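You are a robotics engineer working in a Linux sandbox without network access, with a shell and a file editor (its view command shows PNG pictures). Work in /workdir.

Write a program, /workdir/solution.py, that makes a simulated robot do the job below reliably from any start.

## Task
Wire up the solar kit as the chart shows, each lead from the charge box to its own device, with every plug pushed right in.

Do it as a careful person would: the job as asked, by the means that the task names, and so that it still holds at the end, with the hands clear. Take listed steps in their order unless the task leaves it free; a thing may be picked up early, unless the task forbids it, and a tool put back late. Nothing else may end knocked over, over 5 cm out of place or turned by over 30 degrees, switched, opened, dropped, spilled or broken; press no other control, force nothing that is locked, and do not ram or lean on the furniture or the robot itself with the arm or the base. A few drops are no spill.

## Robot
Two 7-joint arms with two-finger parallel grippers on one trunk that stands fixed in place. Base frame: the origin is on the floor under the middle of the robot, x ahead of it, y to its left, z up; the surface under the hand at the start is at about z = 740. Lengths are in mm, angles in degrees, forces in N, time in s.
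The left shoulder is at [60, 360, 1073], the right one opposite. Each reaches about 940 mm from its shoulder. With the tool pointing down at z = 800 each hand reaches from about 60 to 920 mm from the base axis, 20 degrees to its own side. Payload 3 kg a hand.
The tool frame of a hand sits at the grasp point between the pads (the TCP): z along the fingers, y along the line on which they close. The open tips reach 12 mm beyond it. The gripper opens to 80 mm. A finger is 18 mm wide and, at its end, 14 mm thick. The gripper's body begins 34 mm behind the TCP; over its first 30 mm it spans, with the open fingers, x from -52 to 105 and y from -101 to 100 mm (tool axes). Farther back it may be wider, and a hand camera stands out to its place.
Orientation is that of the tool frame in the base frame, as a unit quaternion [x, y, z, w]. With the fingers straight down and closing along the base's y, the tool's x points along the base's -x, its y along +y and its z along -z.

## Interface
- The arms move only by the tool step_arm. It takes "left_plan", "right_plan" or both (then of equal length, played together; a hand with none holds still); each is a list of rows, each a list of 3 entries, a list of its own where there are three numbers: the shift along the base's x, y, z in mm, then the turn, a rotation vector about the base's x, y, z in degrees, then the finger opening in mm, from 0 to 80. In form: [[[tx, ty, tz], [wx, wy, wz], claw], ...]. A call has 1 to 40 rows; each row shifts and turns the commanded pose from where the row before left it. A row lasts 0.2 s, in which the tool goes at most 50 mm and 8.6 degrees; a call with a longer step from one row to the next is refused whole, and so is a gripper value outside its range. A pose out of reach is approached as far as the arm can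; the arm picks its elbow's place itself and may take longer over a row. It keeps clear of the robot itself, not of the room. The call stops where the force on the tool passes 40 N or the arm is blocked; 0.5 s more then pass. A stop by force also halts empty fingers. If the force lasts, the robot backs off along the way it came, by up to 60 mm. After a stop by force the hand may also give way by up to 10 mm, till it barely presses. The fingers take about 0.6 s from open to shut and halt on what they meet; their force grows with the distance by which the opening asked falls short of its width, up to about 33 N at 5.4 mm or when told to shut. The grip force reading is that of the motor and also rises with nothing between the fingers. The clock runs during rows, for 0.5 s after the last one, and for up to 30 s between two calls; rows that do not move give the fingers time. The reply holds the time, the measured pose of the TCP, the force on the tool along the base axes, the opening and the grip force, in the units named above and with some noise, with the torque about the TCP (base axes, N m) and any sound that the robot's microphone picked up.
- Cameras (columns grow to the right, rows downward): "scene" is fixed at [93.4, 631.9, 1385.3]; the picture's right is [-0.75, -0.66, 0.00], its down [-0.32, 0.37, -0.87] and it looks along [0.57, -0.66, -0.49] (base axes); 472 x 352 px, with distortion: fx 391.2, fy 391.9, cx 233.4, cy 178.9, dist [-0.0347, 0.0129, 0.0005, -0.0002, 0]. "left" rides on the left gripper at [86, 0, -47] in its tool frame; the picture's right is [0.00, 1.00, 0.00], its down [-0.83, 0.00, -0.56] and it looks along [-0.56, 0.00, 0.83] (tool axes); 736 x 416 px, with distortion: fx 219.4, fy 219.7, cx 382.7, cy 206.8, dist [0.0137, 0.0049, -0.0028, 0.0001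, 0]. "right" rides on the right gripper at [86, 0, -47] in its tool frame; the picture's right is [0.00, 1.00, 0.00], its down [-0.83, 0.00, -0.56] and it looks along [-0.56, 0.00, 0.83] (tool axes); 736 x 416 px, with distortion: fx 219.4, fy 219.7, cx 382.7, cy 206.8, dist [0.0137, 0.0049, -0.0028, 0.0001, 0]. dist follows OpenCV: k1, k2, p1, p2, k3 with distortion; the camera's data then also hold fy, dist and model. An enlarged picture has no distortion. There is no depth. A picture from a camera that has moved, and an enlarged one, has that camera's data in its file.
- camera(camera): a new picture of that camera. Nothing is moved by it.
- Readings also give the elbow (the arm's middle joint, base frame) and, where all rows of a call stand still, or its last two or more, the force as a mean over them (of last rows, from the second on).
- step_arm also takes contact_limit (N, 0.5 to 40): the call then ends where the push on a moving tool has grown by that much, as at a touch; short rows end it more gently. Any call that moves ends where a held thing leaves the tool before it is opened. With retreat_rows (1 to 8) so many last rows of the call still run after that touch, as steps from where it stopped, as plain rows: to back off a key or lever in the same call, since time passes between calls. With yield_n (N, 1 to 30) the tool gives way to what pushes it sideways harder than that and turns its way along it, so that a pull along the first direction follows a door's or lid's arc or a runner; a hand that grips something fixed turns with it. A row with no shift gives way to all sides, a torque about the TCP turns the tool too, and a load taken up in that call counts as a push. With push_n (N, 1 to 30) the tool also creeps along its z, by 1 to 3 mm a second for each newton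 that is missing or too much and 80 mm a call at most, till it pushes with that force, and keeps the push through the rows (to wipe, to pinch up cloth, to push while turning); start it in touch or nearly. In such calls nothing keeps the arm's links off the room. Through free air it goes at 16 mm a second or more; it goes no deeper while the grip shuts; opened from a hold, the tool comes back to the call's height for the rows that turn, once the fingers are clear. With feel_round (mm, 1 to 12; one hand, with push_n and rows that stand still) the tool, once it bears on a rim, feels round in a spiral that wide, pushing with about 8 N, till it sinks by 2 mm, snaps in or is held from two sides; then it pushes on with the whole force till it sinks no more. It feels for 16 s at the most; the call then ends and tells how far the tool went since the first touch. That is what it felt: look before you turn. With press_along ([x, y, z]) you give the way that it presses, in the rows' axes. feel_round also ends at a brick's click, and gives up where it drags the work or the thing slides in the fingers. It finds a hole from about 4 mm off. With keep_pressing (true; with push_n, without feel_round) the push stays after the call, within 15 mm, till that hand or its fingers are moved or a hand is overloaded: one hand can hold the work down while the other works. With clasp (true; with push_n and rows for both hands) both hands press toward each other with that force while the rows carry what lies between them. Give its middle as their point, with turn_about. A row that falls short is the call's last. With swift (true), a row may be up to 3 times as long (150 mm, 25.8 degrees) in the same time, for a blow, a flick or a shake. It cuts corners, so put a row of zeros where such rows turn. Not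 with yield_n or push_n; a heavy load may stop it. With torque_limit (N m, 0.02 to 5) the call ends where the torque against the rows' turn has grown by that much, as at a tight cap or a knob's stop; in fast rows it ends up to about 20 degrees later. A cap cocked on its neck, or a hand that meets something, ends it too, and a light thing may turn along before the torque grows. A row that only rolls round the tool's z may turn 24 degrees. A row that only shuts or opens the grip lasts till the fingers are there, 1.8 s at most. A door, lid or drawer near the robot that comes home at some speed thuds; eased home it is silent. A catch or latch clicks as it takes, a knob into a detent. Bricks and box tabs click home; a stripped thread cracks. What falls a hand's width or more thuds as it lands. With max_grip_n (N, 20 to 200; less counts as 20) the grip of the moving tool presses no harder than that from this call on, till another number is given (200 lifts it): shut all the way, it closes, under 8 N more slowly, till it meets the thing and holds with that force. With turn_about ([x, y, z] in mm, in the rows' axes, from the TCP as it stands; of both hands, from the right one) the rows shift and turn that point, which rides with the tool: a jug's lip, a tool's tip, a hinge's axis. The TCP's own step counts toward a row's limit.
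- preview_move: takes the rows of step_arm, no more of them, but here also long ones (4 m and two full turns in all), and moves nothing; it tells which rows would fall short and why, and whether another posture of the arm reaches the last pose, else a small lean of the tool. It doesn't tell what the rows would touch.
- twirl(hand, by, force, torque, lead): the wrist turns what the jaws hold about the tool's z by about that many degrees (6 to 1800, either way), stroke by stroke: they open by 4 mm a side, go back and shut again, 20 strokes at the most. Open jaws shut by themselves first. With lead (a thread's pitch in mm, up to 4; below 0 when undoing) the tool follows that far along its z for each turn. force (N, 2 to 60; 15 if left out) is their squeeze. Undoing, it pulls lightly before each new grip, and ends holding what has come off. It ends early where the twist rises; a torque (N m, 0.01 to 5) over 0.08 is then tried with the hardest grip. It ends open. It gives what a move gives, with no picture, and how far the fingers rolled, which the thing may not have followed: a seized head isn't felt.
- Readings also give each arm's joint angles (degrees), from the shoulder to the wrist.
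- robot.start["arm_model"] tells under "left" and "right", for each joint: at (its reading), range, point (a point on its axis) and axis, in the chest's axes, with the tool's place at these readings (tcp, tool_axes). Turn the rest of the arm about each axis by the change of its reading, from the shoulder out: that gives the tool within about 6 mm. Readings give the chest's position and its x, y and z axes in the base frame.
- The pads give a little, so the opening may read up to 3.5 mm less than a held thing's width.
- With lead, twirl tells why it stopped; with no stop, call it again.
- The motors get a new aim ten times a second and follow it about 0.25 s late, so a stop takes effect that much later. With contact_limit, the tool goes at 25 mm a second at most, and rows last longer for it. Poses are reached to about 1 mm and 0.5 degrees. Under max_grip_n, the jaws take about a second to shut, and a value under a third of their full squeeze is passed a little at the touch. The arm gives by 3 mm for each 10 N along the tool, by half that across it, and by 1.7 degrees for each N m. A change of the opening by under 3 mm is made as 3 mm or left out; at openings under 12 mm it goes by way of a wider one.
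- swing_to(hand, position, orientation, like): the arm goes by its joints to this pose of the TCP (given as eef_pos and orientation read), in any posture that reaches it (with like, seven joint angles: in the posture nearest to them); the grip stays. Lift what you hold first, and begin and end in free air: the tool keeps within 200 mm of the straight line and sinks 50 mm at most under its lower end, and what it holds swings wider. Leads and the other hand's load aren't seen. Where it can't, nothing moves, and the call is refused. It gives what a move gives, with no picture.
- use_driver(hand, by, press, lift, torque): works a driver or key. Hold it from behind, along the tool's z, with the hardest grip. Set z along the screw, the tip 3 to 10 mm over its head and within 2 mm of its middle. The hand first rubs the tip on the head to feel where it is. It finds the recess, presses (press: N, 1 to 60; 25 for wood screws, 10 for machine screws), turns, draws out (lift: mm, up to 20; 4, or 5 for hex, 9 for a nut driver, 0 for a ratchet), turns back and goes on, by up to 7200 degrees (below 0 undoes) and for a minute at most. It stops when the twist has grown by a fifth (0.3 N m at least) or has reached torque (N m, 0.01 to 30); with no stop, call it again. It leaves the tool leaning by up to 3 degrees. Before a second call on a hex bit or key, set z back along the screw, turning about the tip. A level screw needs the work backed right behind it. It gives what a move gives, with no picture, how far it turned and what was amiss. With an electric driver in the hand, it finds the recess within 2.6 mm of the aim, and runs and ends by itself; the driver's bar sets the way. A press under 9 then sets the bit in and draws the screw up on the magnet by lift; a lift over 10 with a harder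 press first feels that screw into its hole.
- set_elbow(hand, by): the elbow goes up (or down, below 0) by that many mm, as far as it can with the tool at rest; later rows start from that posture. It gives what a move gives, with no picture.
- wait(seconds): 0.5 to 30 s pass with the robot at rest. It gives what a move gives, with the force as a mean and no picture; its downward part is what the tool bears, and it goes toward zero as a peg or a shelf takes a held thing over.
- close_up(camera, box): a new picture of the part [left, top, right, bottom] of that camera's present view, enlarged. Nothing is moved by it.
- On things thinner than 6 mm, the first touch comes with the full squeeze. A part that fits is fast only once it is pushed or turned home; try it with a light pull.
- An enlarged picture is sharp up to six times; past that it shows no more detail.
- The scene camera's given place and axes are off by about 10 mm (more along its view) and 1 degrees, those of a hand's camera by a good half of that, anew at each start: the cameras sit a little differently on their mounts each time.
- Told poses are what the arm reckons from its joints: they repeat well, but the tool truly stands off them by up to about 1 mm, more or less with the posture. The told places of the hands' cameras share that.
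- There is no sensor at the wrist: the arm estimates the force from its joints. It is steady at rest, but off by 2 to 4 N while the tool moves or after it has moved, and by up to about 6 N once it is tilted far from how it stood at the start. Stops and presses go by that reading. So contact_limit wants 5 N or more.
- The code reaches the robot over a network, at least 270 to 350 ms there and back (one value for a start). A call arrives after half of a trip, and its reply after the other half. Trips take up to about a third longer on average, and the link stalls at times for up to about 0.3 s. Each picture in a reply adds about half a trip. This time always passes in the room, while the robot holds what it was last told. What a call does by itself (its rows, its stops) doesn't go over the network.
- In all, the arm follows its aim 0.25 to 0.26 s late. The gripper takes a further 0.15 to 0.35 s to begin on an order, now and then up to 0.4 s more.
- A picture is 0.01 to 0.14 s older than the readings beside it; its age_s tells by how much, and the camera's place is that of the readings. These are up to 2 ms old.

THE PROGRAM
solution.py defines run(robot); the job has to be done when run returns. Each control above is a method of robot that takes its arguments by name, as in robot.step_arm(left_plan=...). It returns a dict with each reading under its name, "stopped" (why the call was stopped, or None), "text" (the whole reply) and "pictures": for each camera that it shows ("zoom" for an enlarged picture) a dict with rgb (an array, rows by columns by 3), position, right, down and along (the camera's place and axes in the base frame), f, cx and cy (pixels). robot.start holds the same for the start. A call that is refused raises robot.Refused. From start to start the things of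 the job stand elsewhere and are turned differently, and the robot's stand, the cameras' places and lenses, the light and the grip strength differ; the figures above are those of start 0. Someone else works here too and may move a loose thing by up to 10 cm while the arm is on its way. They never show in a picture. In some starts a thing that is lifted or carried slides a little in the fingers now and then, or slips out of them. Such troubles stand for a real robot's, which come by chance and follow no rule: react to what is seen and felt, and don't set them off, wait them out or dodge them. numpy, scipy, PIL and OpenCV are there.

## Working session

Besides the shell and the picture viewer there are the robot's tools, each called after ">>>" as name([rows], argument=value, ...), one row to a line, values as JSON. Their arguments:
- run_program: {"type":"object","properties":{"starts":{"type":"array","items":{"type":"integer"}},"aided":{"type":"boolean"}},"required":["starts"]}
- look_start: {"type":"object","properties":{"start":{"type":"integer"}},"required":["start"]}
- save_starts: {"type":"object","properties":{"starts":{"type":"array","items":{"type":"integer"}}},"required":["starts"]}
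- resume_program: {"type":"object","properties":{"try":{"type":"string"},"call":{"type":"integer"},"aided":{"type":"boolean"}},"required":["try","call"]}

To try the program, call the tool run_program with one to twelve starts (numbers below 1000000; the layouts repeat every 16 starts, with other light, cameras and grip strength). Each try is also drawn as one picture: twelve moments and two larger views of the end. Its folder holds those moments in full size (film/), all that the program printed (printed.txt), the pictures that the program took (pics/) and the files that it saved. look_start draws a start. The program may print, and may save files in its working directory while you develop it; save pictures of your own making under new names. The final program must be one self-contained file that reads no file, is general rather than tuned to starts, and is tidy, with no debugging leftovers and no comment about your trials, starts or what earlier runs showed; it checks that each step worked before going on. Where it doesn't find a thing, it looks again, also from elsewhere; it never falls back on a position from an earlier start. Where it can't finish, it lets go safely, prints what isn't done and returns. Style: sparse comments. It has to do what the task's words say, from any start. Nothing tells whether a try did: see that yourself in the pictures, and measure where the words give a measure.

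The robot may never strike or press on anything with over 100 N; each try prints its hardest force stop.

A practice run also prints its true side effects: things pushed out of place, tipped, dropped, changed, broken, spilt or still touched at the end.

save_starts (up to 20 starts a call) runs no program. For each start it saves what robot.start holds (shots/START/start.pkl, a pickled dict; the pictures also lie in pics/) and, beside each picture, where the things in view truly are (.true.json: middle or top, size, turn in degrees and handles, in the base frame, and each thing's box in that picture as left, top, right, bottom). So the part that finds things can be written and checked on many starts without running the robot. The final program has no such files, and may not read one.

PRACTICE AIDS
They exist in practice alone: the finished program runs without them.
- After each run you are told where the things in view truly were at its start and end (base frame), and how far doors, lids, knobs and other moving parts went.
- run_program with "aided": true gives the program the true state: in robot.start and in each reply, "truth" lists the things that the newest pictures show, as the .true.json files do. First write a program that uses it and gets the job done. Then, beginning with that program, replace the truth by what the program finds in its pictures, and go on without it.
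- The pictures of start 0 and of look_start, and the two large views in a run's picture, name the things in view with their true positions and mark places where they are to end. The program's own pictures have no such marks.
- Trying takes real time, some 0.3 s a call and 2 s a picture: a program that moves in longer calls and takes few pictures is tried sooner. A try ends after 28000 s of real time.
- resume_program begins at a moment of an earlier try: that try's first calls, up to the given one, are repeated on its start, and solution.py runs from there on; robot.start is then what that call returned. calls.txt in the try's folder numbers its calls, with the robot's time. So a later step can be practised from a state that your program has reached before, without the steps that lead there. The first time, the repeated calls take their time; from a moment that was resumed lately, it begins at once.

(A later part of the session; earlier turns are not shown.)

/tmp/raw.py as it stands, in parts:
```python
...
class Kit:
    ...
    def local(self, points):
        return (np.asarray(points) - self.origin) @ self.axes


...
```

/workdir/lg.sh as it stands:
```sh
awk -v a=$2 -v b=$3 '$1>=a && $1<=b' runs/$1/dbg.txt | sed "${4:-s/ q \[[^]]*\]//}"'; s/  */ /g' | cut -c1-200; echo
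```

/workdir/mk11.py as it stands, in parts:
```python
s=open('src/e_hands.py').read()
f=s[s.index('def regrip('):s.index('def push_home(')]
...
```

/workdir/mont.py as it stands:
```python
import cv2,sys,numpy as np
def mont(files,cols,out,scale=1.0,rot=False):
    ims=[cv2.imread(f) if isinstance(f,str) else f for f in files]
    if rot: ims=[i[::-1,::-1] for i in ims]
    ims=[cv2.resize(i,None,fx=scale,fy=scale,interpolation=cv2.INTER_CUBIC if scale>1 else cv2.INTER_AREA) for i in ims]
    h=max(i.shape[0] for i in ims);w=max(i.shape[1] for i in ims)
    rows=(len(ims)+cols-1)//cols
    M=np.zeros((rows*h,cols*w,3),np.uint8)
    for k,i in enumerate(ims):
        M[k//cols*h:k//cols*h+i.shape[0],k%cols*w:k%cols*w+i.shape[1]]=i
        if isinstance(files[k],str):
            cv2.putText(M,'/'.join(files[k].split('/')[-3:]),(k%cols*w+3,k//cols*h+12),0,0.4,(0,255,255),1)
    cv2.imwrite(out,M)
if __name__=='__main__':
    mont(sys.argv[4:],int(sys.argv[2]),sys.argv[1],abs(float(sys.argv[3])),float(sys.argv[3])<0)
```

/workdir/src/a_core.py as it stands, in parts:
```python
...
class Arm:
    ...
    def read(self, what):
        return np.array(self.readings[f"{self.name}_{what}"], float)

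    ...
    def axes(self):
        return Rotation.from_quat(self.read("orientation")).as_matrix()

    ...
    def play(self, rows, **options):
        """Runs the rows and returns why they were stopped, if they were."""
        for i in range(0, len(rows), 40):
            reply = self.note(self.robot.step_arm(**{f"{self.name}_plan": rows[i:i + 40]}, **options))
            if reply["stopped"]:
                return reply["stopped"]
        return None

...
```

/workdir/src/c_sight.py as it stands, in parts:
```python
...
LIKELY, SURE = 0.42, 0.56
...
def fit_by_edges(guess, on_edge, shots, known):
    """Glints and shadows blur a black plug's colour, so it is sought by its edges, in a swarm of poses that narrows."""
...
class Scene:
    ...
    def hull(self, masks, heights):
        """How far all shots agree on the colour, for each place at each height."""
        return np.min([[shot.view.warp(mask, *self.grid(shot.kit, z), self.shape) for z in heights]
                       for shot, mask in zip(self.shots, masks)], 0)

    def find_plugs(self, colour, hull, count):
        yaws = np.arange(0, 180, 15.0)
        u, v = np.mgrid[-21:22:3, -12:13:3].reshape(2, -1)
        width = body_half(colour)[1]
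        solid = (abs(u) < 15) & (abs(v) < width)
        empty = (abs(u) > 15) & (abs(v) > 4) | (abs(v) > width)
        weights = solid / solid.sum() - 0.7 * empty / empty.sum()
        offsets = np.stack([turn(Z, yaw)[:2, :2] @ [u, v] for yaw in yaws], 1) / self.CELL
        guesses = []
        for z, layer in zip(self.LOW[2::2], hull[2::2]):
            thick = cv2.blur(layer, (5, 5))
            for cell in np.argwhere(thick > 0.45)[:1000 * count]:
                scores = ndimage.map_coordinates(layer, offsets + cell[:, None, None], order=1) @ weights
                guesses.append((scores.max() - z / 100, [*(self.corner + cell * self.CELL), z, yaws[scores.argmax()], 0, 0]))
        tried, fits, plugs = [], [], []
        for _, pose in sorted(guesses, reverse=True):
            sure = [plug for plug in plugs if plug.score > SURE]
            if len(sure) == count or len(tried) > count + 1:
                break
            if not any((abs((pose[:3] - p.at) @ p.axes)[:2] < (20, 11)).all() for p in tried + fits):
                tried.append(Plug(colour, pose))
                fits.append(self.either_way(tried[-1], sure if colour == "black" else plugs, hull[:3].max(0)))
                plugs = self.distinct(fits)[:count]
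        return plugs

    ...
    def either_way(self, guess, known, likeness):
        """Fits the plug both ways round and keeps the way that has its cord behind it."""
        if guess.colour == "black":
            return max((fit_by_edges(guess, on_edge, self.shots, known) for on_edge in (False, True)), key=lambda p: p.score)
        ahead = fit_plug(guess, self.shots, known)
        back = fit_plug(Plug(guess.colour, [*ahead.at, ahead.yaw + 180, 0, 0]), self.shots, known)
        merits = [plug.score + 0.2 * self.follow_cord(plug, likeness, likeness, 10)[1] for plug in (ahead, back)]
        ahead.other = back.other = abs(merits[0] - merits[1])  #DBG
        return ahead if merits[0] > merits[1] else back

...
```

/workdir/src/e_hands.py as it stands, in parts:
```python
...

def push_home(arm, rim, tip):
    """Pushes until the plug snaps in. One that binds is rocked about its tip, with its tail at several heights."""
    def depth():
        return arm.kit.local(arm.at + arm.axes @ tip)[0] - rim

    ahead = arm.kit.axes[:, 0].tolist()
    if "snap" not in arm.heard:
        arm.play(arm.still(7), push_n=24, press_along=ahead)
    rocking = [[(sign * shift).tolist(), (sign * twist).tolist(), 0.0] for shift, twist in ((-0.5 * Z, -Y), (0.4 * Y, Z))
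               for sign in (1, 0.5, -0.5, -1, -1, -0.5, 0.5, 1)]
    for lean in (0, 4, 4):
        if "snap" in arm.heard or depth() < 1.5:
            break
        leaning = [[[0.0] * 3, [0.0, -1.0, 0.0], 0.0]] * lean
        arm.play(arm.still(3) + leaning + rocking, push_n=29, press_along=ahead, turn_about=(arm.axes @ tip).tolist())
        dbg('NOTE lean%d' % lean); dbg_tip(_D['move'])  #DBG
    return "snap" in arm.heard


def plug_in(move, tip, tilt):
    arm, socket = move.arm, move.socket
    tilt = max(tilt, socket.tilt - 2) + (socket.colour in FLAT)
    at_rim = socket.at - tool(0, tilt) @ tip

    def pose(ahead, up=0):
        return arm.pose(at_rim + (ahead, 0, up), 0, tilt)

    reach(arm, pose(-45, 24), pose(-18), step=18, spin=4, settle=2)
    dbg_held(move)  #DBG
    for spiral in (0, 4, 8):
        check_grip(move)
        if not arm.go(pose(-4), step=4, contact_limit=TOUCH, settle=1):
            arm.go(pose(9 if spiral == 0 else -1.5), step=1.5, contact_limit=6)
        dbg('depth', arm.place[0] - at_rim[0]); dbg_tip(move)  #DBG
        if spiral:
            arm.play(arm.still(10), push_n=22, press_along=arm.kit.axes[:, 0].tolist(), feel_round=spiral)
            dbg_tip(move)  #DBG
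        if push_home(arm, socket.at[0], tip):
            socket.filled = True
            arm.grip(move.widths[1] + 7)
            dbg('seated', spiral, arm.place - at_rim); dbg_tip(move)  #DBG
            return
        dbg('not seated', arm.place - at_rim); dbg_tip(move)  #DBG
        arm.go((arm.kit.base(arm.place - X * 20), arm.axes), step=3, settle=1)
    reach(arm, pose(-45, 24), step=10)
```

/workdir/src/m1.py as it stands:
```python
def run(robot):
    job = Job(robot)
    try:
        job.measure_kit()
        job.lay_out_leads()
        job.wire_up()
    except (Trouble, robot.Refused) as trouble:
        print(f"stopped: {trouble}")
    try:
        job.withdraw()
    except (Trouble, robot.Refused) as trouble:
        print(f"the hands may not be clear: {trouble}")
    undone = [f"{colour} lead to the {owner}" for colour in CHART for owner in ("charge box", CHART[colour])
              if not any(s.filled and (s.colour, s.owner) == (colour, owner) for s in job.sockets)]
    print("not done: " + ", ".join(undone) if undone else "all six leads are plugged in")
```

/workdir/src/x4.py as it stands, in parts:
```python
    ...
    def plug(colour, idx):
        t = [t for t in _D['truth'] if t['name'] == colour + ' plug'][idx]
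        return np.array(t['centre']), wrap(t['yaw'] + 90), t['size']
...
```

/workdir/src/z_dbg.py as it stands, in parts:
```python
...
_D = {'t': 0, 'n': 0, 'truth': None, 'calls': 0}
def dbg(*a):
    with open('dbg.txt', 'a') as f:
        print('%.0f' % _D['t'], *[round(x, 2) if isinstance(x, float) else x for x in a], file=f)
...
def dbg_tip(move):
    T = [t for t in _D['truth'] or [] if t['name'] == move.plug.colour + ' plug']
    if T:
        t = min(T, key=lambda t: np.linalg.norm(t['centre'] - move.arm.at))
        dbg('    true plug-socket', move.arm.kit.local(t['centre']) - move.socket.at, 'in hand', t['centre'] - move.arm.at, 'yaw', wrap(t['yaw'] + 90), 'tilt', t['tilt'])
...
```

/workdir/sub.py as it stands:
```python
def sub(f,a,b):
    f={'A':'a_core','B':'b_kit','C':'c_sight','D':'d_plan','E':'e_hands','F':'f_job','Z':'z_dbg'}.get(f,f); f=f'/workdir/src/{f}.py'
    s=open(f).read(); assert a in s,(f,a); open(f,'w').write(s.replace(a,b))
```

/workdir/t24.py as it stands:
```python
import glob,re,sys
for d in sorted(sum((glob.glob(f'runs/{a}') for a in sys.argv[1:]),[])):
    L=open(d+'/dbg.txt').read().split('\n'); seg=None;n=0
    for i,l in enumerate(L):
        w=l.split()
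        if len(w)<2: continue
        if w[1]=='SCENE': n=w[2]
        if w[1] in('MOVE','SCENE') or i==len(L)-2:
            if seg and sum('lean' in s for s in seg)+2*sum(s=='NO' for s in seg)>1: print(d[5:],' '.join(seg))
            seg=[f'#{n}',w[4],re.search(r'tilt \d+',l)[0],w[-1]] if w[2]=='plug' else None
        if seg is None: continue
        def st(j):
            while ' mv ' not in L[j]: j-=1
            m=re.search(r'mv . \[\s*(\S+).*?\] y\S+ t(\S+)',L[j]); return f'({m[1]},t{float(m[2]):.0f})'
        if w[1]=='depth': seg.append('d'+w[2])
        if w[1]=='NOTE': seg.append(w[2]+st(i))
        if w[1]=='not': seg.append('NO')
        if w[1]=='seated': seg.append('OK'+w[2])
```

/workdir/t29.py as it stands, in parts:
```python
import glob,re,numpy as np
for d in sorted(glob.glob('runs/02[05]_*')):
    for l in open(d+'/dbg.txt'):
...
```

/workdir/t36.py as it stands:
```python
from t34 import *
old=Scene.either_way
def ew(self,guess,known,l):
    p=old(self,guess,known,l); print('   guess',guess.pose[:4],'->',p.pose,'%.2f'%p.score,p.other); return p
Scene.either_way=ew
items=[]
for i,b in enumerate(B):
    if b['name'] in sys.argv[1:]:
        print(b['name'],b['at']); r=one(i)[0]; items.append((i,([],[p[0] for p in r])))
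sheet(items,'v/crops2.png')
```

```bash
cd /workdir && awk '{print}' runs/032_start138/calls.txt | grep -E " 6(6[5-9]|7[0-3])\.?[0-9]* ?s?" | head; sed -n 1,3p runs/032_start138/calls.txt; ./lg.sh 032_start137 1178 1222 's/x/x/' | cut -c1-130; python3 t24.py '025*' | tail -12; python3 t24.py '032*' | tail -12; cat t11.py | head -30
```

```text
255 665.6 s step_arm
256 667.4 s step_arm
257 669.7 s step_arm
258 671.8 s step_arm
1 3.2 s step_arm
2 5.9 s step_arm
3 6.3 s close_up
1179 mv r [-370.6 10.1 167.6] y0 t-8.7 w 79.6 F [ 0 -3 0] q [ 57 7 -5 136 11 43 44] 
1182 mv r [-443.5 -114.5 178.8] y-0 t2.6 w 79.6 F [ 0 -1 0] q [ 57 -20 -6 167 -8 31 57] 
1182 SCENE 39 at -385,-82 found 2 of 3 cpu 78 yel(-408 84 8|-94)?0.53/0.10 gre(-430 -80 7|103)
1182 MOVE plug in green right [-427.8 -88.2 16. ] yaw 103 tilt 28 open 23 behind 8 cost 1.9 charge box
1187 mv r [-427.2 -89. 114.7] y103 t17.7 w 22.6 F [-1 -2 -1] q [129 -13 -83 167 16 6 -74] 
1190 mv r [-427.4 -88.1 40. ] y103 t28.0 w 22.6 F [ 0 -2 0] q [ 160 -37 -123 164 14 -15 -88] 
1192 mv r [-427.9 -88.8 16.9] y103 t28.0 w 22.6 F [-2 -4 -1] q [ 164 -42 -129 162 13 -19 -90] stopped in row 8 (right hand): TOUCH
1194 mv r [-428.4 -88.1 16.9] y103 t28.0 w 13.3 F [-1 -5 0] q [ 164 -42 -129 162 13 -19 -90] 
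1198 mv r [-424.7 -103.1 99.8] y103 t28.3 w 13.3 F [-1 -2 -1] q [134 -28 -99 170 10 -4 -82] 
1206 mv r [-291. -65.4 105.3] y54 t23.6 w 13.3 F [ 0 -2 0] q [ 164 -42 -111 137 86 -32 -109] right hand out of reach, approached a
1206 TROUBLE the right hand was held up on its way
1207 mv r [-291.1 -65.5 105.3] y54 t23.6 w 13.3 F [ 0 -2 0] q [ 164 -42 -111 137 86 -32 -109] 
1208 mv r [-291.1 -66.4 96.3] y54 t23.6 w 13.3 F [ 0 -2 1] q [ 164 -43 -112 137 83 -32 -107] right hand out of reach, approached a
1210 mv r [-291.1 -66.4 96.3] y54 t23.6 w 23.4 F [ 0 -2 1] q [ 164 -43 -112 137 83 -32 -107] heard: thud
1212 mv r [-295.9 -74.2 169.5] y54 t23.6 w 23.4 F [-1 -2 -1] q [ 156 -33 -102 133 112 -31 -131] 
1213 mv r [-301.4 -185.5 203.6] y42 t13.6 w 23.4 F [ 1 -2 0] q [ 146 -14 -113 129 164 -33 -179] right hand out of reach, approache
1219 mv r [-318.7 -570.2 314.7] y0 t0.0 w 23.4 F [ 0 -1 2] q [ -7 -28 -21 148 -11 59 -20] 

025_start108 #17 black tilt 28 box d1.82 lean0(-30.7,t28) lean4(-30.5,t32) lean4(-29.7,t36) NO d-1.68 OK4
025_start83 #18 black tilt 31 radio d2.03 lean0(-32.9,t31) lean4(-32.8,t35) lean4(-32.6,t39) NO d-1.27 OK4
025_start84 #16 white tilt 31 box d-0.19 NO d-1.89 OK4
025_start84 #25 black tilt 28 box d2.68 lean0(-29.1,t28) lean4(-28.,t32) lean4(-25.9,t36) NO d-1.42 lean0(-21.8,t30) lean4(-17.6,t33) lean4(-13.3,t37) NO d-1.21 lean0(-12.1,t28) lean4(-12.7,t32) lean4(-12.9,t36) NO
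025_start86 #22 blue tilt 22 box d1.65 lean0(-32.9,t28) lean4(-33.4,t32) lean4(-33.6,t36) NO d-1.45 OK4
025_start87 #30 black tilt 28 box d8.56 lean0(-21.4,t29) lean4(-18.6,t33) lean4(-17.7,t37) NO d-0.74 lean0(-19.1,t27) lean4(-18.2,t31) lean4(-15.5,t36) NO d-1.04 lean0(-14.1,t33) lean4(-14.3,t37) lean4(-14.7,t40) NO
025_start87 #32 black tilt 28 box d5.28 lean0(-20.2,t29) lean4(-17.2,t32) OK0
025_start89 #21 blue tilt 19 box d1.99 lean0(-33.,t28) lean4(-33.5,t32) lean4(-33.5,t36) NO d-1.81 OK4
025_start89 #33 black tilt 31 radio d-0.4 NO d-1.4 OK4
025_start93 #20 black tilt 31 radio d5.74 lean0(-25.6,t32) lean4(-23.1,t36) OK0
032_start130 #23 black tilt 21 radio d1.62 lean0(-36.3,t31) lean4(-36.1,t35) lean4(-35.4,t39) NO d-1.58 OK4
032_start137 #35 black tilt 26 radio d2.03 lean0(-29.9,t31) lean4(-26.4,t35) lean4(-23.8,t39) NO d-1.77 OK4
032_start140 #25 white tilt 26 lamp d0.8 NO d-1.7 OK4
032_start152 #16 black tilt 25 radio d2.53 lean0(-34.2,t31) lean4(-33.7,t35) lean4(-33.2,t39) NO d-0.37 lean0(-29.1,t32) lean4(-26.6,t35) lean4(-21.9,t39) NO d-1.37 lean0(-23.4,t31) lean4(-22.6,t36) lean4(-21.8,t40) NO REGRIP(-82.8,t32) TIPTOUCH(-219.8,t-0)
032_start152 #29 white tilt 29 lamp d-1.26 NO d-1.06 OK4
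032_start152 #33 blue tilt 28 fan d2.44 lean0(-30.7,t29) lean4(-31.4,t32) lean4(-31.5,t37) NO d-1.86 OK4
032_start152 #37 red tilt 28 battery d0.1 NO d-1.0 lean0(-23.2,t25) OK4
032_start168 #18 black tilt 28 box REGRIP(-311.5,t28) TIPTOUCH(-221.8,t-0) d4.13 lean0(-28.2,t28) lean4(-28.6,t32) lean4(-28.2,t36) NO d-1.77 OK4
from off import *
ims=[]
for a in sys.argv[1:]:
  r,s,n=a.split(':')
  for f in sorted(glob.glob(f'runs/{r}_start{s}/d0{n}_held.pkl')):
    V,k,T,at,axes,col,behind,tilt,sock=pickle.load(open(f,'rb'))
    v=mkview(V[0]); kit=mkkit(k)
    half=body_half(col)
    c=kit.local(at)+[behind,0,half[2]-tip_drop(tilt)-1]
    p=Plug(col,[*c,0,-1,0]); im=bgr(v.rgb*1.3)
    for q in v.project(kit.base(around(c,half))): cv2.circle(im,tuple(q.round().astype(int).tolist()),2,(255,0,255),-1)
    im=cv2.resize(im[::-1,::-1][:,130:-130],None,fx=.67,fy=.67); cv2.putText(im,s+':'+f[-11:-9],(5,20),0,.6,(255,255,255),2); ims.append(im)
while len(ims)%4: ims.append(ims[0]*0)
cv2.imwrite('v/held.png',np.vstack([np.hstack(ims[i:i+4]) for i in range(0,len(ims),4)]))
```

```bash
cd /workdir && cat > solution.py <<'E'
import numpy as np
def run(robot):
    def show(tag, r):
        T = [t for t in robot.camera(camera='scene').get('truth', []) if t['name'] == 'white plug' and t['centre'][0] > 690]
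        print(tag, np.round(r['left_eef_pos'], 1), np.round(r['left_ft_force']), [(t['centre'], t['tilt']) for t in T], [l for l in r['text'].splitlines() if l.startswith('heard')])
    still = [[[0, 0, 0], [0, 0, 0], 0]]
    show('start', robot.start)
    show('push26', robot.step_arm(left_plan=still * 8, push_n=26, press_along=[1, 0, 0]))
    X, Y, Z = np.eye(3)
    rocking = [[(sign * shift).tolist(), (sign * twist).tolist(), 0.0] for shift, twist in ((-0.5 * Z, -Y), (0.4 * Y, Z)) for sign in (1, 0.5, -0.5, -1, -1, -0.5, 0.5, 1)]
    show('rock29', robot.step_arm(left_plan=still * 3 + rocking, push_n=29, press_along=[1, 0, 0], turn_about=[33, 0, -9]))
    show('open', robot.step_arm(left_plan=[[[0, 0, 0], [0, 0, 0], 26]] * 2))
E
```

```text
(no output)
```

>>> resume_program(try="032_start138", call=257, aided=true)

```text
start 138: the program ran to its end; ended at 682 s after 7 calls; force stops 0; side effects: none; picture: runs/033_start138/film.png
truly, at the start (base frame, mm): yellow lead middle [556.0, -222.0, 743.0]; yellow plug middle [479.0, -86.0, 747.0], turned 23.0 degrees; yellow plug middle [511.0, -73.0, 747.0], turned 23.0 degrees; red lead middle [663.0, 280.0, 742.0]; red plug middle [654.0, 132.0, 747.0], turned 166.0 degrees; red plug middle [687.0, 124.0, 747.0], turned 166.0 degrees; white lead middle [665.0, -219.0, 743.0]; white plug middle [638.0, -66.0, 747.0], turned 3.0 degrees; white plug middle [672.0, -64.0, 747.0], turned 3.0 degrees; green lead middle [430.0, 190.0, 743.0]; green plug middle [458.0, 37.0, 747.0], turned -164.0 degrees; green plug middle [490.0, 46.0, 747.0], turned -164.0 degrees; black lead middle [560.0, 311.0, 742.0]; black plug middle [569.0, 156.0, 746.0], turned -170.0 degrees; black plug middle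 [603.0, 161.0, 746.0], turned -170.0 degrees; blue lead middle [597.0, -98.0, 742.0]
truly, at the end (base frame, mm): yellow lead middle [327.0, 432.0, 743.0]; yellow plug middle [383.0, 705.0, 748.0], turned -16.0 degrees; yellow plug middle [314.0, 153.0, 747.0], turned 177.0 degrees; red lead middle [564.0, 261.0, 757.0]; red plug middle [703.0, 170.0, 792.0], turned -90.0 degrees; red plug middle [705.0, 375.0, 792.0], turned -90.0 degrees; white lead middle [492.0, 313.0, 750.0]; white plug middle [705.0, 270.0, 792.0], turned -90.0 degrees; white plug middle [393.0, 154.0, 747.0], turned -171.0 degrees; green lead middle [321.0, -288.0, 743.0]; green plug middle [379.0, -563.0, 749.0], turned -163.0 degrees; green plug middle [307.0, -6.0, 747.0], turned 3.0 degrees; black lead middle [475.0, -291.0, 743.0]; black plug middle [529.0, -566.0, 748.0], turned -165.0 degrees; black plug middle [469.0, -9.0, 746.0], turned 1.0 degrees; blue lead middle [410.0, -265.0, 743.0]
start [694.5 270.3 800.2] [-18.  -0.   5.] [([703.0, 270.0, 792.0], 91)] ['heard: snap']
push26 [695.9 270.2 800.4] [-26.   2.   7.] [([705.0, 270.0, 792.0], 91)] []
rock29 [697.3 270.  800.8] [-30.  -2.   8.] [([705.0, 270.0, 792.0], 90)] []
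open [697.3 270.  800.8] [-2. -1.  0.] [([705.0, 270.0, 792.0], 90)] []
```

```bash
cd /workdir && python3 - <<'E'
from sub import sub
s=open('src/e_hands.py').read()
a=s.index("def push_home("); b=s.index("def plug_in(")
sub('E',s[a:b],'''def push_rocking(arm, tip, force, lean=0):
    """Pushes while rocking the plug about its tip, after lowering its tail by lean degrees."""
    leaning = [[[0.0] * 3, [0.0, -1.0, 0.0], 0.0]] * lean
    rocking = [[(sign * shift).tolist(), (sign * twist).tolist(), 0.0] for shift, twist in ((-0.5 * Z, -Y), (0.4 * Y, Z))
               for sign in (1, 0.5, -0.5, -1, -1, -0.5, 0.5, 1)]
    arm.play(arm.still(3) + leaning + rocking, push_n=force, press_along=arm.kit.axes[:, 0].tolist(),
             turn_about=(arm.axes @ tip).tolist())


def push_home(arm, rim, tip):
    """Pushes until the plug snaps in, and then once more, as the snap comes a little before it is right in."""
    if "snap" not in arm.heard:
        arm.play(arm.still(7), push_n=24, press_along=arm.kit.axes[:, 0].tolist())
    for lean in (0, 4, 4):
        if "snap" in arm.heard or arm.kit.local(arm.at + arm.axes @ tip)[0] < rim + 1.5:
            break
        push_rocking(arm, tip, 29, lean)
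        dbg('NOTE lean%d' % lean); dbg_tip(_D['move'])  #DBG
    if "snap" not in arm.heard:
        return False
    push_rocking(arm, tip, 26)
    return True


''')
import glob,re,numpy as np
for d in sorted(glob.glob('runs/02[05]_*')+glob.glob('runs/032_*')):
    mv=None;m=0;tr=''
    for l in list(open(d+'/dbg.txt'))+['0 SCENE']:
        w=l.split()
        if len(w)<2: continue
        if w[1]=='MOVE': mv=l.strip();m=0;tr='';qs=None
        elif w[1]=='SCENE':
            if mv and m>125: print(d[5:],re.sub(' +',' ',mv)[:75],qs,tr)
            mv=None
        elif w[1]=='TROUBLE': tr='TROUBLE'
        elif w[1]=='mv' and mv:
            q=[int(x) for x in re.search(r' q \[([^]]*)\]',l)[1].split()]
            if max(abs(q[0]),abs(q[2]))>m: m=max(abs(q[0]),abs(q[2])); qs=q
E
```

```text
020_start104 508 MOVE plug in white left [-252.3 83.9 16. ] yaw -69 tilt 28 open 23 behi [112, 33, -144, 148, 22, 62, -47] 
020_start104 1081 MOVE plug in red left [-335.6 72.9 17.5] yaw -81 tilt 24 open 27 behin [112, 34, -143, 148, 22, 62, -47] 
020_start104 1192 MOVE plug in green right [-311.6 -71.2 16. ] yaw 89 tilt 28 open 23 be [111, 33, -143, 147, 22, 62, -47] 
020_start104 1410 MOVE plug in black right [-361.1 -515.3 16.1] yaw -103 tilt 31 open 27 [-136, -41, 135, 161, 28, -4, 79] 
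020_start111 880 MOVE plug in blue right [-332.8 -72.8 16.8] yaw 96 tilt 26 open 27 behi [111, 33, -143, 148, 23, 62, -47] 
020_start111 1091 MOVE plug in green right [-411.5 -84.7 16. ] yaw 96 tilt 28 open 23 be [142, -40, -126, 163, 18, -10, -105] 
020_start80 698 MOVE plug in white left [-340.8 95.1 16.7] yaw -64 tilt 28 open 23 behi [112, 33, -143, 148, 22, 62, -47] 
020_start80 1125 MOVE plug in yellow left [-290.1 82. 16. ] yaw -104 tilt 28 open 23 be [112, 33, -143, 148, 22, 62, -47] 
020_start81 81 MOVE lay out yellow left [-238.3 -160.2 14.6] yaw 286 tilt 0 open 19 beh [-138, 59, 120, 145, -49, 80, 11] 
020_start81 1240 MOVE plug in yellow left [-405.9 98.6 16. ] yaw -113 tilt 28 open 23 b [102, 38, -135, 147, 29, 65, -53] 
020_start82 550 MOVE plug in white left [-251.5 61.9 16.4] yaw -110 tilt 30 open 23 beh [112, 33, -144, 147, 21, 62, -46] 
020_start82 1001 MOVE plug in green right [-414. -85.8 16. ] yaw 95 tilt 28 open 23 beh [112, 33, -144, 148, 22, 62, -48] 
020_start85 427 MOVE lay aside white right [ -99. -144.6 17. ] yaw 51 tilt 20 open 26 b [112, 33, -143, 148, 22, 62, -47] 
020_start85 800 MOVE plug in yellow left [-405.7 617.3 16. ] yaw 99 tilt 28 open 23 beh [-156, -22, 164, 134, 30, 8, -19] 
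020_start85 1154 MOVE plug in green right [-401.8 -88.5 16. ] yaw 93 tilt 28 open 23 be [164, -19, -136, 151, 27, -7, -52] TROUBLE
020_start88 77 MOVE lay out yellow left [-224.7 -150.8 14.6] yaw 293 tilt 0 open 19 beh [-54, 37, 137, 97, -26, 110, -29] 
020_start88 603 MOVE plug in white left [-257. 85.3 16.9] yaw -76 tilt 28 open 23 behin [113, 33, -144, 148, 22, 62, -47] 
020_start88 795 MOVE plug in black right [-324.3 -83.3 16. ] yaw 87 tilt 28 open 27 beh [112, 33, -143, 148, 22, 62, -47] 
020_start88 895 MOVE plug in red left [-345.4 59.1 18.2] yaw -58 tilt 22 open 27 behind [112, 33, -143, 148, 22, 62, -47] 
020_start88 1037 MOVE plug in green right [-398.1 -39.7 18.1] yaw 120 tilt 22 open 27 b [112, 34, -143, 148, 22, 62, -47] 
020_start91 645 MOVE plug in white left [-330.9 92.5 16.9] yaw -82 tilt 30 open 27 behi [109, 34, -141, 147, 23, 62, -48] 
020_start91 973 MOVE plug in green right [-406.9 -88.4 16. ] yaw 94 tilt 28 open 23 beh [112, 33, -143, 148, 22, 62, -47] 
020_start92 1147 MOVE plug in green right [-374.2 -46.8 16. ] yaw 105 tilt 28 open 23 b [159, -39, -134, 117, -68, 34, 73] 
020_start94 870 MOVE plug in green right [-331.1 -86.5 16. ] yaw 80 tilt 28 open 23 beh [146, -71, -118, 99, -104, 49, 74] 
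020_start95 1013 MOVE plug in green right [-410.9 -86.3 16. ] yaw 96 tilt 28 open 23 be [142, -39, -129, 163, 9, -11, -98] 
020_start98 537 MOVE plug in white left [-218.1 22. 16.7] yaw -127 tilt 33 open 27 behi [111, 34, -143, 148, 22, 62, -48] 
020_start98 951 MOVE plug in green right [-409.2 -90.2 16. ] yaw 97 tilt 28 open 23 beh [112, 33, -144, 148, 21, 62, -47] 
025_start108 1050 MOVE plug in green right [-387.1 -45. 16. ] yaw 107 tilt 28 open 23 be [160, -39, -134, 117, -69, 33, 73] 
025_start114 1102 MOVE plug in green right [-408.1 -89.2 16. ] yaw 95 tilt 28 open 23 be [110, 34, -142, 148, 23, 62, -48] 
025_start120 77 MOVE lay out yellow left [-224.7 -150.8 14.6] yaw 294 tilt 0 open 19 beh [-54, 37, 137, 97, -26, 110, -28] 
025_start120 743 MOVE lay out green right [-286.1 -28.4 17.5] yaw 87 tilt 0 open 19 behi [135, -58, -114, 154, -96, 52, 20] 
025_start120 1098 MOVE plug in black right [-262.9 -169.5 16. ] yaw -29 tilt 28 open 27  [-112, -38, 143, 128, 18, 42, 47] TROUBLE
025_start120 1433 MOVE plug in white left [-254.8 89.3 16.6] yaw -84 tilt 30 open 23 beh [111, 33, -143, 148, 22, 62, -47] 
025_start120 1491 MOVE plug in blue right [-272.1 -585. 16. ] yaw -78 tilt 28 open 27 be [-105, 22, 143, 162, -22, 37, 58] 
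025_start120 1552 MOVE plug in blue right [-329.6 -77.2 16. ] yaw 89 tilt 28 open 27 beh [113, 33, -144, 148, 22, 62, -46] 
025_start120 1654 MOVE plug in red left [-376.3 104.5 16. ] yaw -73 tilt 28 open 19 behi [113, 33, -144, 148, 21, 62, -47] 
025_start120 1797 MOVE plug in green right [-411.9 -81.5 18.2] yaw 106 tilt 21 open 27 b [106, 36, -139, 148, 26, 63, -50] 
025_start127 923 MOVE plug in black right [-188.1 -47.9 18.7] yaw 167 tilt 19 open 27 be [108, 35, -140, 148, 25, 63, -50] 
025_start127 1226 MOVE plug in green right [-409.7 -84.7 16. ] yaw 96 tilt 28 open 23 be [143, -39, -128, 162, 12, -10, -100] 
025_start83 640 MOVE plug in red left [-333.8 72. 17.7] yaw -95 tilt 23 open 27 behind  [112, 33, -144, 148, 21, 62, -46] 
025_start83 820 MOVE plug in blue right [-271.8 -598.5 16. ] yaw -76 tilt 28 open 27 be [-106, 22, 144, 164, -26, 35, 61] 
025_start83 1019 MOVE plug in green right [-397.6 -58.6 16. ] yaw 119 tilt 28 open 23 b [103, 37, -136, 147, 28, 64, -52] 
025_start84 650 MOVE plug in white left [-335.5 77.3 17.2] yaw -92 tilt 31 open 27 behi [111, 34, -143, 148, 22, 62, -48] 
025_start84 1159 MOVE plug in yellow left [-401.8 99.4 16. ] yaw -114 tilt 28 open 23 b [107, 36, -139, 147, 25, 63, -50] 
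025_start84 1277 MOVE plug in green right [-409.1 -88.4 16. ] yaw 92 tilt 28 open 23 be [106, 36, -138, 148, 26, 64, -50] 
025_start86 80 MOVE lay out yellow left [-228. -175.7 14.6] yaw 251 tilt 0 open 19 behi [-65, 37, 138, 97, -26, 110, -39] 
025_start86 922 MOVE plug in green right [-412.9 -86.9 16. ] yaw 97 tilt 28 open 23 beh [112, 33, -144, 148, 22, 62, -47] 
025_start87 766 MOVE plug in white left [-378. 58.8 16.5] yaw -117 tilt 31 open 19 behi [101, 39, -134, 147, 30, 66, -54] 
025_start87 918 MOVE lay aside black right [-370. -593. 14.6] yaw -50 tilt 0 open 28 be [118, 23, -138, 166, 37, 31, -53] 
025_start87 993 MOVE plug in black right [-379.4 -618. 16.1] yaw -80 tilt 31 open 27 be [-149, -23, 164, 133, 8, 7, 9] 
025_start87 1056 MOVE plug in black right [-420.1 -91.1 16. ] yaw -30 tilt 28 open 27 b [-126, -53, 153, 98, 20, 10, 22] 
025_start89 651 MOVE plug in red left [-336.1 69.2 18.8] yaw -84 tilt 19 open 27 behind [112, 33, -143, 148, 22, 62, -47] 
025_start89 869 MOVE plug in black right [-352.2 -82.8 16.8] yaw 80 tilt 35 open 27 beh [163, 19, -119, 137, 18, 51, 31] 
025_start89 1146 MOVE plug in green right [-402.7 -89.2 16. ] yaw 104 tilt 28 open 23 b [163, -41, -129, 159, 14, -13, -93] 
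025_start90 642 MOVE plug in white left [-327.5 92.6 16. ] yaw -83 tilt 28 open 23 behi [148, -75, -112, 103, -110, 57, 80] 
025_start90 956 MOVE plug in green right [-411.4 -86.9 16. ] yaw 97 tilt 28 open 23 beh [112, 33, -144, 148, 21, 62, -47] 
025_start90 1112 MOVE plug in yellow left [-313.3 91.8 16. ] yaw -117 tilt 28 open 23 b [158, -30, -136, 128, -68, 26, 76] 
025_start93 998 MOVE plug in green right [-409.5 -88.2 16. ] yaw 96 tilt 28 open 23 beh [143, -39, -133, 163, -4, -11, -87] 
025_start97 80 MOVE lay out yellow left [-238.4 -159.8 14.6] yaw 286 tilt 0 open 19 beh [-138, 59, 120, 144, -49, 81, 11] 
025_start97 602 MOVE plug in white left [-248.6 64.7 16.4] yaw -103 tilt 30 open 23 beh [112, 34, -143, 148, 22, 62, -48] 
025_start97 948 MOVE plug in green right [-300.4 -350.3 16. ] yaw -78 tilt 28 open 23 b [-143, -44, 162, 112, 23, 1, 4] 
032_start128 1047 MOVE plug in yellow left [-290.6 83.7 16. ] yaw -105 tilt 28 open 23 b [112, 33, -144, 148, 22, 62, -48] 
032_start129 82 MOVE lay out yellow left [-238.5 -159.9 14.6] yaw 286 tilt 0 open 19 beh [-139, 59, 120, 145, -49, 80, 12] 
032_start129 624 MOVE plug in white left [-254.2 87.3 16.5] yaw -66 tilt 28 open 23 behi [111, 33, -143, 148, 22, 62, -47] 
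032_start129 1276 MOVE plug in green right [-356.7 -73. 16. ] yaw 66 tilt 28 open 23 beh [113, 33, -144, 148, 21, 62, -47] 
032_start130 551 MOVE plug in white left [-249.8 63.8 16.7] yaw -126 tilt 35 open 27 beh [112, 33, -144, 148, 22, 62, -47] 
032_start130 1104 MOVE plug in green right [-409.6 -87.9 16. ] yaw 98 tilt 28 open 23 be [112, 33, -144, 148, 21, 62, -47] 
032_start131 672 MOVE plug in red left [-334. 72. 18.1] yaw -94 tilt 21 open 27 behind 8 [111, 34, -142, 148, 22, 62, -47] 
032_start131 842 MOVE plug in blue right [-272.6 -596.5 16. ] yaw -76 tilt 28 open 27 be [-106, 19, 145, 163, -24, 33, 61] 
032_start131 1045 MOVE plug in green right [-396.3 -46.4 16. ] yaw 120 tilt 28 open 23 b [163, -37, -129, 155, 23, 1, -114] 
032_start136 511 MOVE plug in white left [-252.2 83. 16. ] yaw -64 tilt 28 open 23 behin [111, 34, -142, 148, 22, 62, -48] 
032_start136 723 MOVE plug in black right [-307.2 -78.7 21. ] yaw 132 tilt 26 open 29 be [109, 34, -141, 147, 24, 62, -48] 
032_start136 896 MOVE plug in red left [-340.8 53.1 18. ] yaw -87 tilt 22 open 27 behind [113, 33, -144, 148, 21, 62, -47] 
032_start136 1044 MOVE plug in green right [-399.3 -62. 16. ] yaw 111 tilt 28 open 23 be [103, 38, -136, 147, 29, 64, -53] 
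032_start137 645 MOVE plug in red left [-336.2 70.2 19.5] yaw -85 tilt 21 open 27 behind [112, 34, -143, 148, 22, 62, -48] 
032_start137 1025 MOVE plug in black right [-322.8 -519.8 19.4] yaw -109 tilt 26 open 29 [-126, -23, 144, 140, 55, 8, -32] 
032_start137 1182 MOVE plug in green right [-427.8 -88.2 16. ] yaw 103 tilt 28 open 23 b [164, -42, -129, 162, 13, -19, -90] TROUBLE
032_start137 1266 MOVE plug in green right [-318.8 -33.1 16. ] yaw 92 tilt 28 open 23 be [113, 33, -144, 148, 21, 61, -46] 
032_start138 682 MOVE plug in white left [-328. 92.6 16. ] yaw -81 tilt 28 open 23 behin [148, -72, -114, 105, -109, 55, 82] 
032_start138 1015 MOVE plug in green right [-412. -87.7 16. ] yaw 96 tilt 28 open 23 beh [112, 33, -144, 148, 22, 62, -47] 
032_start140 904 MOVE plug in black right [-339.5 -87.9 16. ] yaw 78 tilt 28 open 27 beh [111, 34, -142, 148, 22, 62, -47] 
032_start140 1030 MOVE plug in white left [-322.5 66.7 17. ] yaw -132 tilt 31 open 27 be [112, 33, -144, 148, 22, 61, -47] 
032_start140 1184 MOVE plug in green right [-374.5 -47.4 16. ] yaw 105 tilt 28 open 23 b [103, 37, -135, 147, 28, 65, -52] 
032_start143 1093 MOVE plug in green right [-396.8 -44. 16. ] yaw 120 tilt 28 open 23 be [160, -38, -135, 117, -69, 33, 74] 
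032_start146 583 MOVE plug in white left [-224. 22. 16.9] yaw -132 tilt 35 open 27 behin [111, 34, -143, 148, 22, 62, -48] 
032_start146 1102 MOVE plug in green right [-410.6 -88.5 16. ] yaw 96 tilt 28 open 23 be [113, 33, -144, 148, 21, 62, -46] 
032_start152 989 MOVE plug in black right [-199.3 -88.2 17.6] yaw 120 tilt 29 open 29 be [103, 37, -136, 147, 28, 64, -52] 
032_start152 1048 MOVE plug in white left [-277.5 414.1 18.8] yaw 61 tilt 29 open 27 beh [-147, -40, 164, 117, -2, 1, 24] 
032_start152 1120 MOVE plug in white left [-201.8 59.5 16.8] yaw -101 tilt 31 open 27 be [113, 33, -144, 148, 21, 62, -47] 
032_start152 1247 MOVE plug in blue right [-332. -71.4 18.9] yaw 91 tilt 19 open 29 behi [112, 33, -144, 148, 22, 62, -47] 
032_start152 1378 MOVE plug in red left [-311.5 79.8 16. ] yaw -122 tilt 28 open 23 behi [112, 33, -144, 148, 21, 62, -46] 
032_start152 1530 MOVE plug in green right [-403. -36.1 16. ] yaw 104 tilt 28 open 23 be [110, 34, -141, 148, 23, 62, -48] 
032_start168 348 MOVE lay out blue right [-110.1 -85.2 14.6] yaw 95 tilt 0 open 19 behin [153, -61, -126, 108, -67, 50, -32] 
032_start168 536 MOVE plug in white left [-251.8 91.1 16.4] yaw -90 tilt 30 open 23 behi [111, 33, -143, 147, 22, 62, -48] 
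032_start168 755 MOVE plug in black right [-320.7 -81.2 19.4] yaw 129 tilt 28 open 29 be [113, 33, -144, 148, 21, 62, -46] 
032_start168 948 MOVE plug in red left [-344.8 73.3 20.1] yaw -80 tilt 17 open 27 behind [111, 34, -142, 148, 23, 62, -48] 
032_start168 1098 MOVE plug in green right [-401.4 -42.2 16. ] yaw 106 tilt 28 open 23 b [103, 37, -136, 147, 28, 64, -52] 
```

```bash
cd /workdir; python3 mont.py v/rg.png 2 0.9 $(ls runs/032_start137/d*regrip*.jpg) $(ls runs/032_start152/d*regrip*.jpg | head -1) $(ls runs/032_start136/d*regrip*.jpg | sed -n 3p)
```

```text
(no output)
```

View /workdir/v/rg.png

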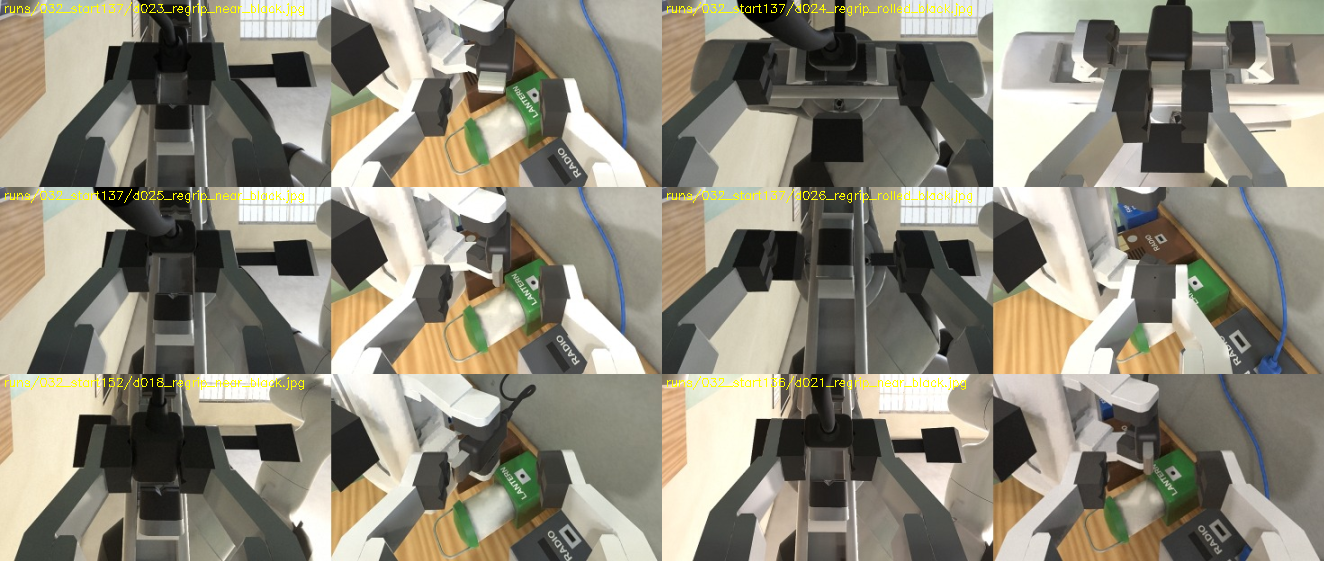

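```bash
cd /workdir && cat final.sh && ./final.sh; cat src/b_kit.py; python3 - <<'E'
import ast,re,collections
s=open('solution.py').read(); t=ast.parse(s)
names=collections.Counter(re.findall(r'[A-Za-z_]\w*',s))
for n in ast.walk(t):
    if isinstance(n,(ast.FunctionDef,ast.ClassDef)) and names[n.name]<2: print('unused def',n.name)
    if isinstance(n,ast.Name) and isinstance(n.ctx,ast.Store) and names[n.id]<2: print('unused name',n.id)
    if isinstance(n,ast.FunctionDef):
        loads={m.id for m in ast.walk(n) if isinstance(m,ast.Name) and isinstance(m.ctx,ast.Load)}
        st={m.id for m in ast.walk(n) if isinstance(m,ast.Name) and isinstance(m.ctx,ast.Store)}|{a.arg for a in n.args.args}
        if st-loads-{'_','self'}: print('unused in',n.name,st-loads-{'_','self'})
print(max(map(len,s.splitlines())), [l for l in s.splitlines() if re.search(r'dbg|DBG|_D\b|open\(|truth|pickle',l)], [l for l in s.splitlines() if '#' in l])
E
```

```text
#!/bin/bash
# final.sh : clean build without debugging
cd /workdir; cat src/[a-h]_*.py src/m1.py | grep -v '#DBG' > /tmp/raw.py
python3 - <<'P'
import re
s=open('/tmp/raw.py').read()
s=re.sub(r'\n+(# ---- .* ----)\n',r'\n\n\n\1\n',s)
s=re.sub(r'\n+def run\(robot\)',r'\n\n\ndef run(robot)',s)
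open('/workdir/solution.py','w').write(s.rstrip()+'\n')
P
python3 -m py_compile solution.py && ! grep -n 'dbg\|_D\[\|\.other\b' solution.py; python3 -m pyflakes solution.py 2>/dev/null; wc -l solution.py
1402 solution.py
# ---- the sockets ----

def plate_pattern(flat, u, v, ground, plate=185.0):
    """A socket's light plate and dark hole, drawn over the coordinates u, v (mm from its middle)."""
    def inside(distance):
        return np.clip(0.5 - distance / 0.6, 0, 1)[..., None]

    hole = np.maximum(abs(u) - 7.0, abs(v) - 3.2) if flat else np.hypot(u, v) - 3.6
    image = ground + (plate - ground) * inside(np.maximum(abs(u) - 11, abs(v) - 8))
    return (image + (40.0 - image) * inside(hole)).astype(np.float32)


def box_pattern():
    """The front of the charge box at 1 mm a pixel: six sockets, each under the colour of its lead."""
    v, u = np.mgrid[42:-17:-1, 122:-123:-1].astype(float)
    image = np.full(u.shape + (3,), 80.0)
    for colour, y in BOX_SOCKETS.items():
        image = plate_pattern(colour in FLAT, u - y, v, image)
        image[(abs(u - y) <= 16) & (abs(v - 33) <= 5)] = PAINT[colour]
    return cv2.GaussianBlur(image, (0, 0), 1.2)


def best_match(image, pattern):
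    """Score and sub-pixel place (column, row) of the pattern's corner."""
    scores = cv2.matchTemplate(image, pattern, cv2.TM_CCOEFF_NORMED)
    _, score, _, (c, r) = cv2.minMaxLoc(scores)
    if not (0 < r < scores.shape[0] - 1 and 0 < c < scores.shape[1] - 1):
        return 0.0, np.array([c, r], float)
    fine = [(a - b) / min(2 * (a - 2 * m + b), -1e-9) for a, m, b in (scores[r, c - 1:c + 2], scores[r - 1:r + 2, c])]
    return score, np.array([c, r]) + fine


def find_box(view, guess, yaw, reach):
    """The middle of the box's row of sockets, sought within reach (ahead, aside, up) of a guess."""
    ahead, left = heading(yaw), heading(yaw + 90)
    pattern, best = box_pattern(), (0.0, None)
    shape = (pattern.shape[0] + 2 * reach[2], pattern.shape[1] + 2 * reach[1])
    for depth in np.arange(-reach[0], reach[0] + 1, 4.0):
        corner = guess + ahead * depth + left * reach[1] + Z * reach[2]
        image, seen = view.plane(corner + left * 122 + Z * 42, -left, -Z, shape)
        image[~seen] = 80
        score, (c, r) = best_match(cv2.GaussianBlur(image, (0, 0), 1.0), pattern)
        if score > best[0]:
            best = score, corner - left * c - Z * r
    return best[1] if best[0] > 0.5 else None


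def find_plate(view, guess, yaw, flat, reach=5.0, pale=False):
    """The middle of a socket on the upright plane through the guess."""
    left, cell = heading(yaw + 90), 0.2
    v, u = np.mgrid[50:-51:-1, 70:-71:-1] * cell
    pattern = plate_pattern(flat, u, v, np.full(u.shape + (1,), 205.0 if pale else 70.0))[..., 0]
    n = int(reach / cell)
    corner = guess + (left + Z) * n * cell
    image, seen = view.plane(corner + left * 14 + Z * 10, -left * cell, -Z * cell, (101 + 2 * n, 141 + 2 * n))
    score, (c, r) = best_match(cv2.GaussianBlur(image.min(2), (0, 0), 1.0), cv2.GaussianBlur(pattern, (0, 0), 1.5))
    if score < 0.75 or not seen[int(r):int(r) + 101, int(c):int(c) + 141].all():
        return None
    return corner - (left * c + Z * r) * cell


def box_sightings(view, middle, yaw):
    sightings = []
    for colour, y in BOX_SOCKETS.items():
        place = find_plate(view, middle + heading(yaw + 90) * y, yaw, colour in FLAT)
        if place is not None:
            sightings.append((y, *view.project(place)))
    return np.array(sightings)


def adjust(seen, middle, yaw):
    """The camera's mounting error and the box's place that best explain all sightings."""
    def misfit(x):
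        parts = [x[:3] / 30.0, x[3:6] / 2.0, x[9:] / 30.0]
        for view, sightings in seen:
            view.correct(x[:6])
            places = x[6:9] + sightings[:, :1] * heading(x[9] + 90)
            parts.append((view.project(places) - sightings[:, 1:]).ravel() * 250.0 / view.f)
        return np.concatenate(parts)

    fit = least_squares(misfit, np.r_[np.zeros(6), middle, yaw], loss="soft_l1", f_scale=0.5)
    return fit.x[:6], fit.x[6:9], fit.x[9], np.sqrt(np.mean(misfit(fit.x)[7:] ** 2))


class Kit:
    """The kit as one arm and its camera see it. Its frame: x into the sockets, y to the left, z up from the table."""

    def __init__(self, middle, yaw):
        self.middle, self.yaw = middle, yaw
        self.axes = turn(Z, yaw)
        self.origin = middle - Z * SOCKET_HEIGHT

    def base(self, points):
        return self.origin + np.asarray(points, float) @ self.axes.T

    def local(self, points):
        return (np.asarray(points) - self.origin) @ self.axes


def facing(arm, target, R, distance):
    """The pose that shows the target clear of the fingers."""
    ray = R @ arm.mount_axes @ turn(X, 6) @ Z
    return target - ray * distance - R @ arm.mount_at, R


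def calibrate(arm, middle):
    """Looks at the charge box from several sides to learn how the camera sits on the hand."""
    seen, yaw, error = [], 0.0, np.inf
    arm.opening = 80.0
    for distance, swing, tilt, roll in ((340, 0, 20, 0), (270, -35, 30, 0), (270, 35, 30, 0), (260, 0, 30, 30),
                                        (260, 0, 30, -30), (330, 0, 5, 0), (210, 0, 40, 0), (215, 0, 28, 0)):
        arm.go(facing(arm, middle, tool(yaw + swing * arm.side, tilt, roll), distance))
        view = arm.look(around(middle + Z * 12, (10, 140, 45)))
        found = find_box(view, middle, yaw, (28, 25, 25) if seen else (60, 60, 45))
        sightings = [] if found is None else box_sightings(view, found, yaw)
        if len(sightings) >= 3:
            seen.append((view, sightings))
            arm.mount_error, middle, yaw, error = adjust(seen, found, yaw)
    dbg('calib', arm.name, [len(s) for _, s in seen], arm.mount_error, middle, yaw, error)  #DBG
    if len(seen) < 5 or error > 1.0:
        raise Trouble(f"the {arm.name} camera could not measure the charge box")
    return Kit(middle, yaw)


def device_lead(view, kit, place):
    """The lead that the chart gives to the device round this socket, which is known by its face."""
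    face = view.plane(place + kit.axes @ [0, 20, 50], -kit.axes[:, 1], -Z, (75, 41))[0] + 8
    plate = np.median(face[[44, 56], 12:29], (0, 1))
    paint = np.log(np.median(face[62:72, 12:29], (0, 1)) / plate)
    device = min(FACES, key=lambda name: np.linalg.norm(paint - np.log(FACES[name])) + 2 * np.std(paint - np.log(FACES[name])))
    lettering = np.log(face[3:13] / plate)
    if device == "panel" and np.mean(lettering[..., 1] - lettering[..., 2] > 0.45) > 0.08:
        device = "battery"
    return next(colour for colour in CHART if CHART[colour] == device)


def find_devices(arm, kit, distance):
    """The sockets of the devices on this arm's side of the charge box, by the colour of their lead."""
    sightings = {}
    for middle in arm.side * np.array([200, 310, 420]):
        arm.go(facing(arm, kit.base([0, middle, SOCKET_HEIGHT]), tool(kit.yaw, 26), distance))
        view = arm.look(kit.base(around((0, middle, 65), (5, 90, 45))))
        for y in middle + arm.side * np.arange(-64, 65, 8):
            guess = kit.base([0, y, SOCKET_HEIGHT])
            for flat, pale in ((False, False), (True, False), (False, True)):
                place = find_plate(view, guess, kit.yaw, flat, pale=pale)
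                colour = None if place is None else device_lead(view, kit, place)
                if colour and (colour in FLAT, CHART[colour] == "lamp") == (flat, pale):
                    sightings.setdefault(colour, []).append(kit.local(place))
    dbg('devices', {c: np.array(p) for c, p in sightings.items()})  #DBG
    return {colour: np.median(places, 0) for colour, places in sightings.items() if np.ptp(places, axis=0).max() < 5}


unused def run
unused def __post_init__
131 [] ['# ---- the sockets ----', '# ---- the leads ----', '# ---- ways to get at a plug ----', '# ---- the handling ----', '# ---- the job ----']
```

```bash
cd /workdir && python3 - <<'E'
from sub import sub
sub('C','''            sure = [plug for plug in plugs if plug.score > SURE]
            if len(sure) == count or len(tried) > count + 1:
''','''            if sum(plug.score > SURE for plug in plugs) == count or len(tried) > count + 1:
''')
sub('C','''self.either_way(tried[-1], sure if colour == "black" else plugs, hull[:3].max(0))''','''self.either_way(tried[-1], plugs, hull[:3].max(0))''')
sub('C','''        """Fits the plug both ways round and keeps the way that has its cord behind it."""
        if guess.colour == "black":
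            return max((fit_by_edges(guess, on_edge, self.shots, known) for''','''        """The better of two fits: flat or on edge for a black plug, else the way round that has its cord behind it."""
        if guess.colour == "black":
            sure = [plug for plug in known if plug.score > SURE]
            return max((fit_by_edges(guess, on_edge, self.shots, sure) for''')
E
./final.sh && python3 t36.py 025:120:3 020:104:3 | head -12; rm -rf old/src_034; cp -r src old/src_034; cp solution.py old/solution_034.py
```

```text
1402 solution.py
020:104:3 [-77.  17.   7.]
   guess [-75.  17.   8.   0.] -> [-77.94  17.08   7.43   6.84   1.09  -8.46] 0.49 1.0
   guess [-85.  -5.   8. 165.] -> [-87.3   -3.26   7.12 -16.99   4.34  -2.1 ] 0.49 1.0
   guess [-115.    9.    8.    0.] -> [-119.44    8.61    7.59 -166.5     2.27    7.17] 0.46 2.0
   guess [-75.   5.   8.  60.] -> [-77.93  17.66   7.09   7.32   0.6   -5.58] 0.49 1.0
025:120:3 [-70.  18.   7.]
   guess [-106.   10.    8.    0.] -> [ -90.57    2.72    7.86 -165.77    3.58   -2.34] 0.47 2.0
   guess [-66.  20.   8.   0.] -> [-69.95  19.92   7.89  11.17   5.38  -6.89] 0.56 1.0
   guess [-68.   8.   8.  60.] -> [-80.95  -0.2    5.92 -13.77   0.66   0.95] 0.57 1.0
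```

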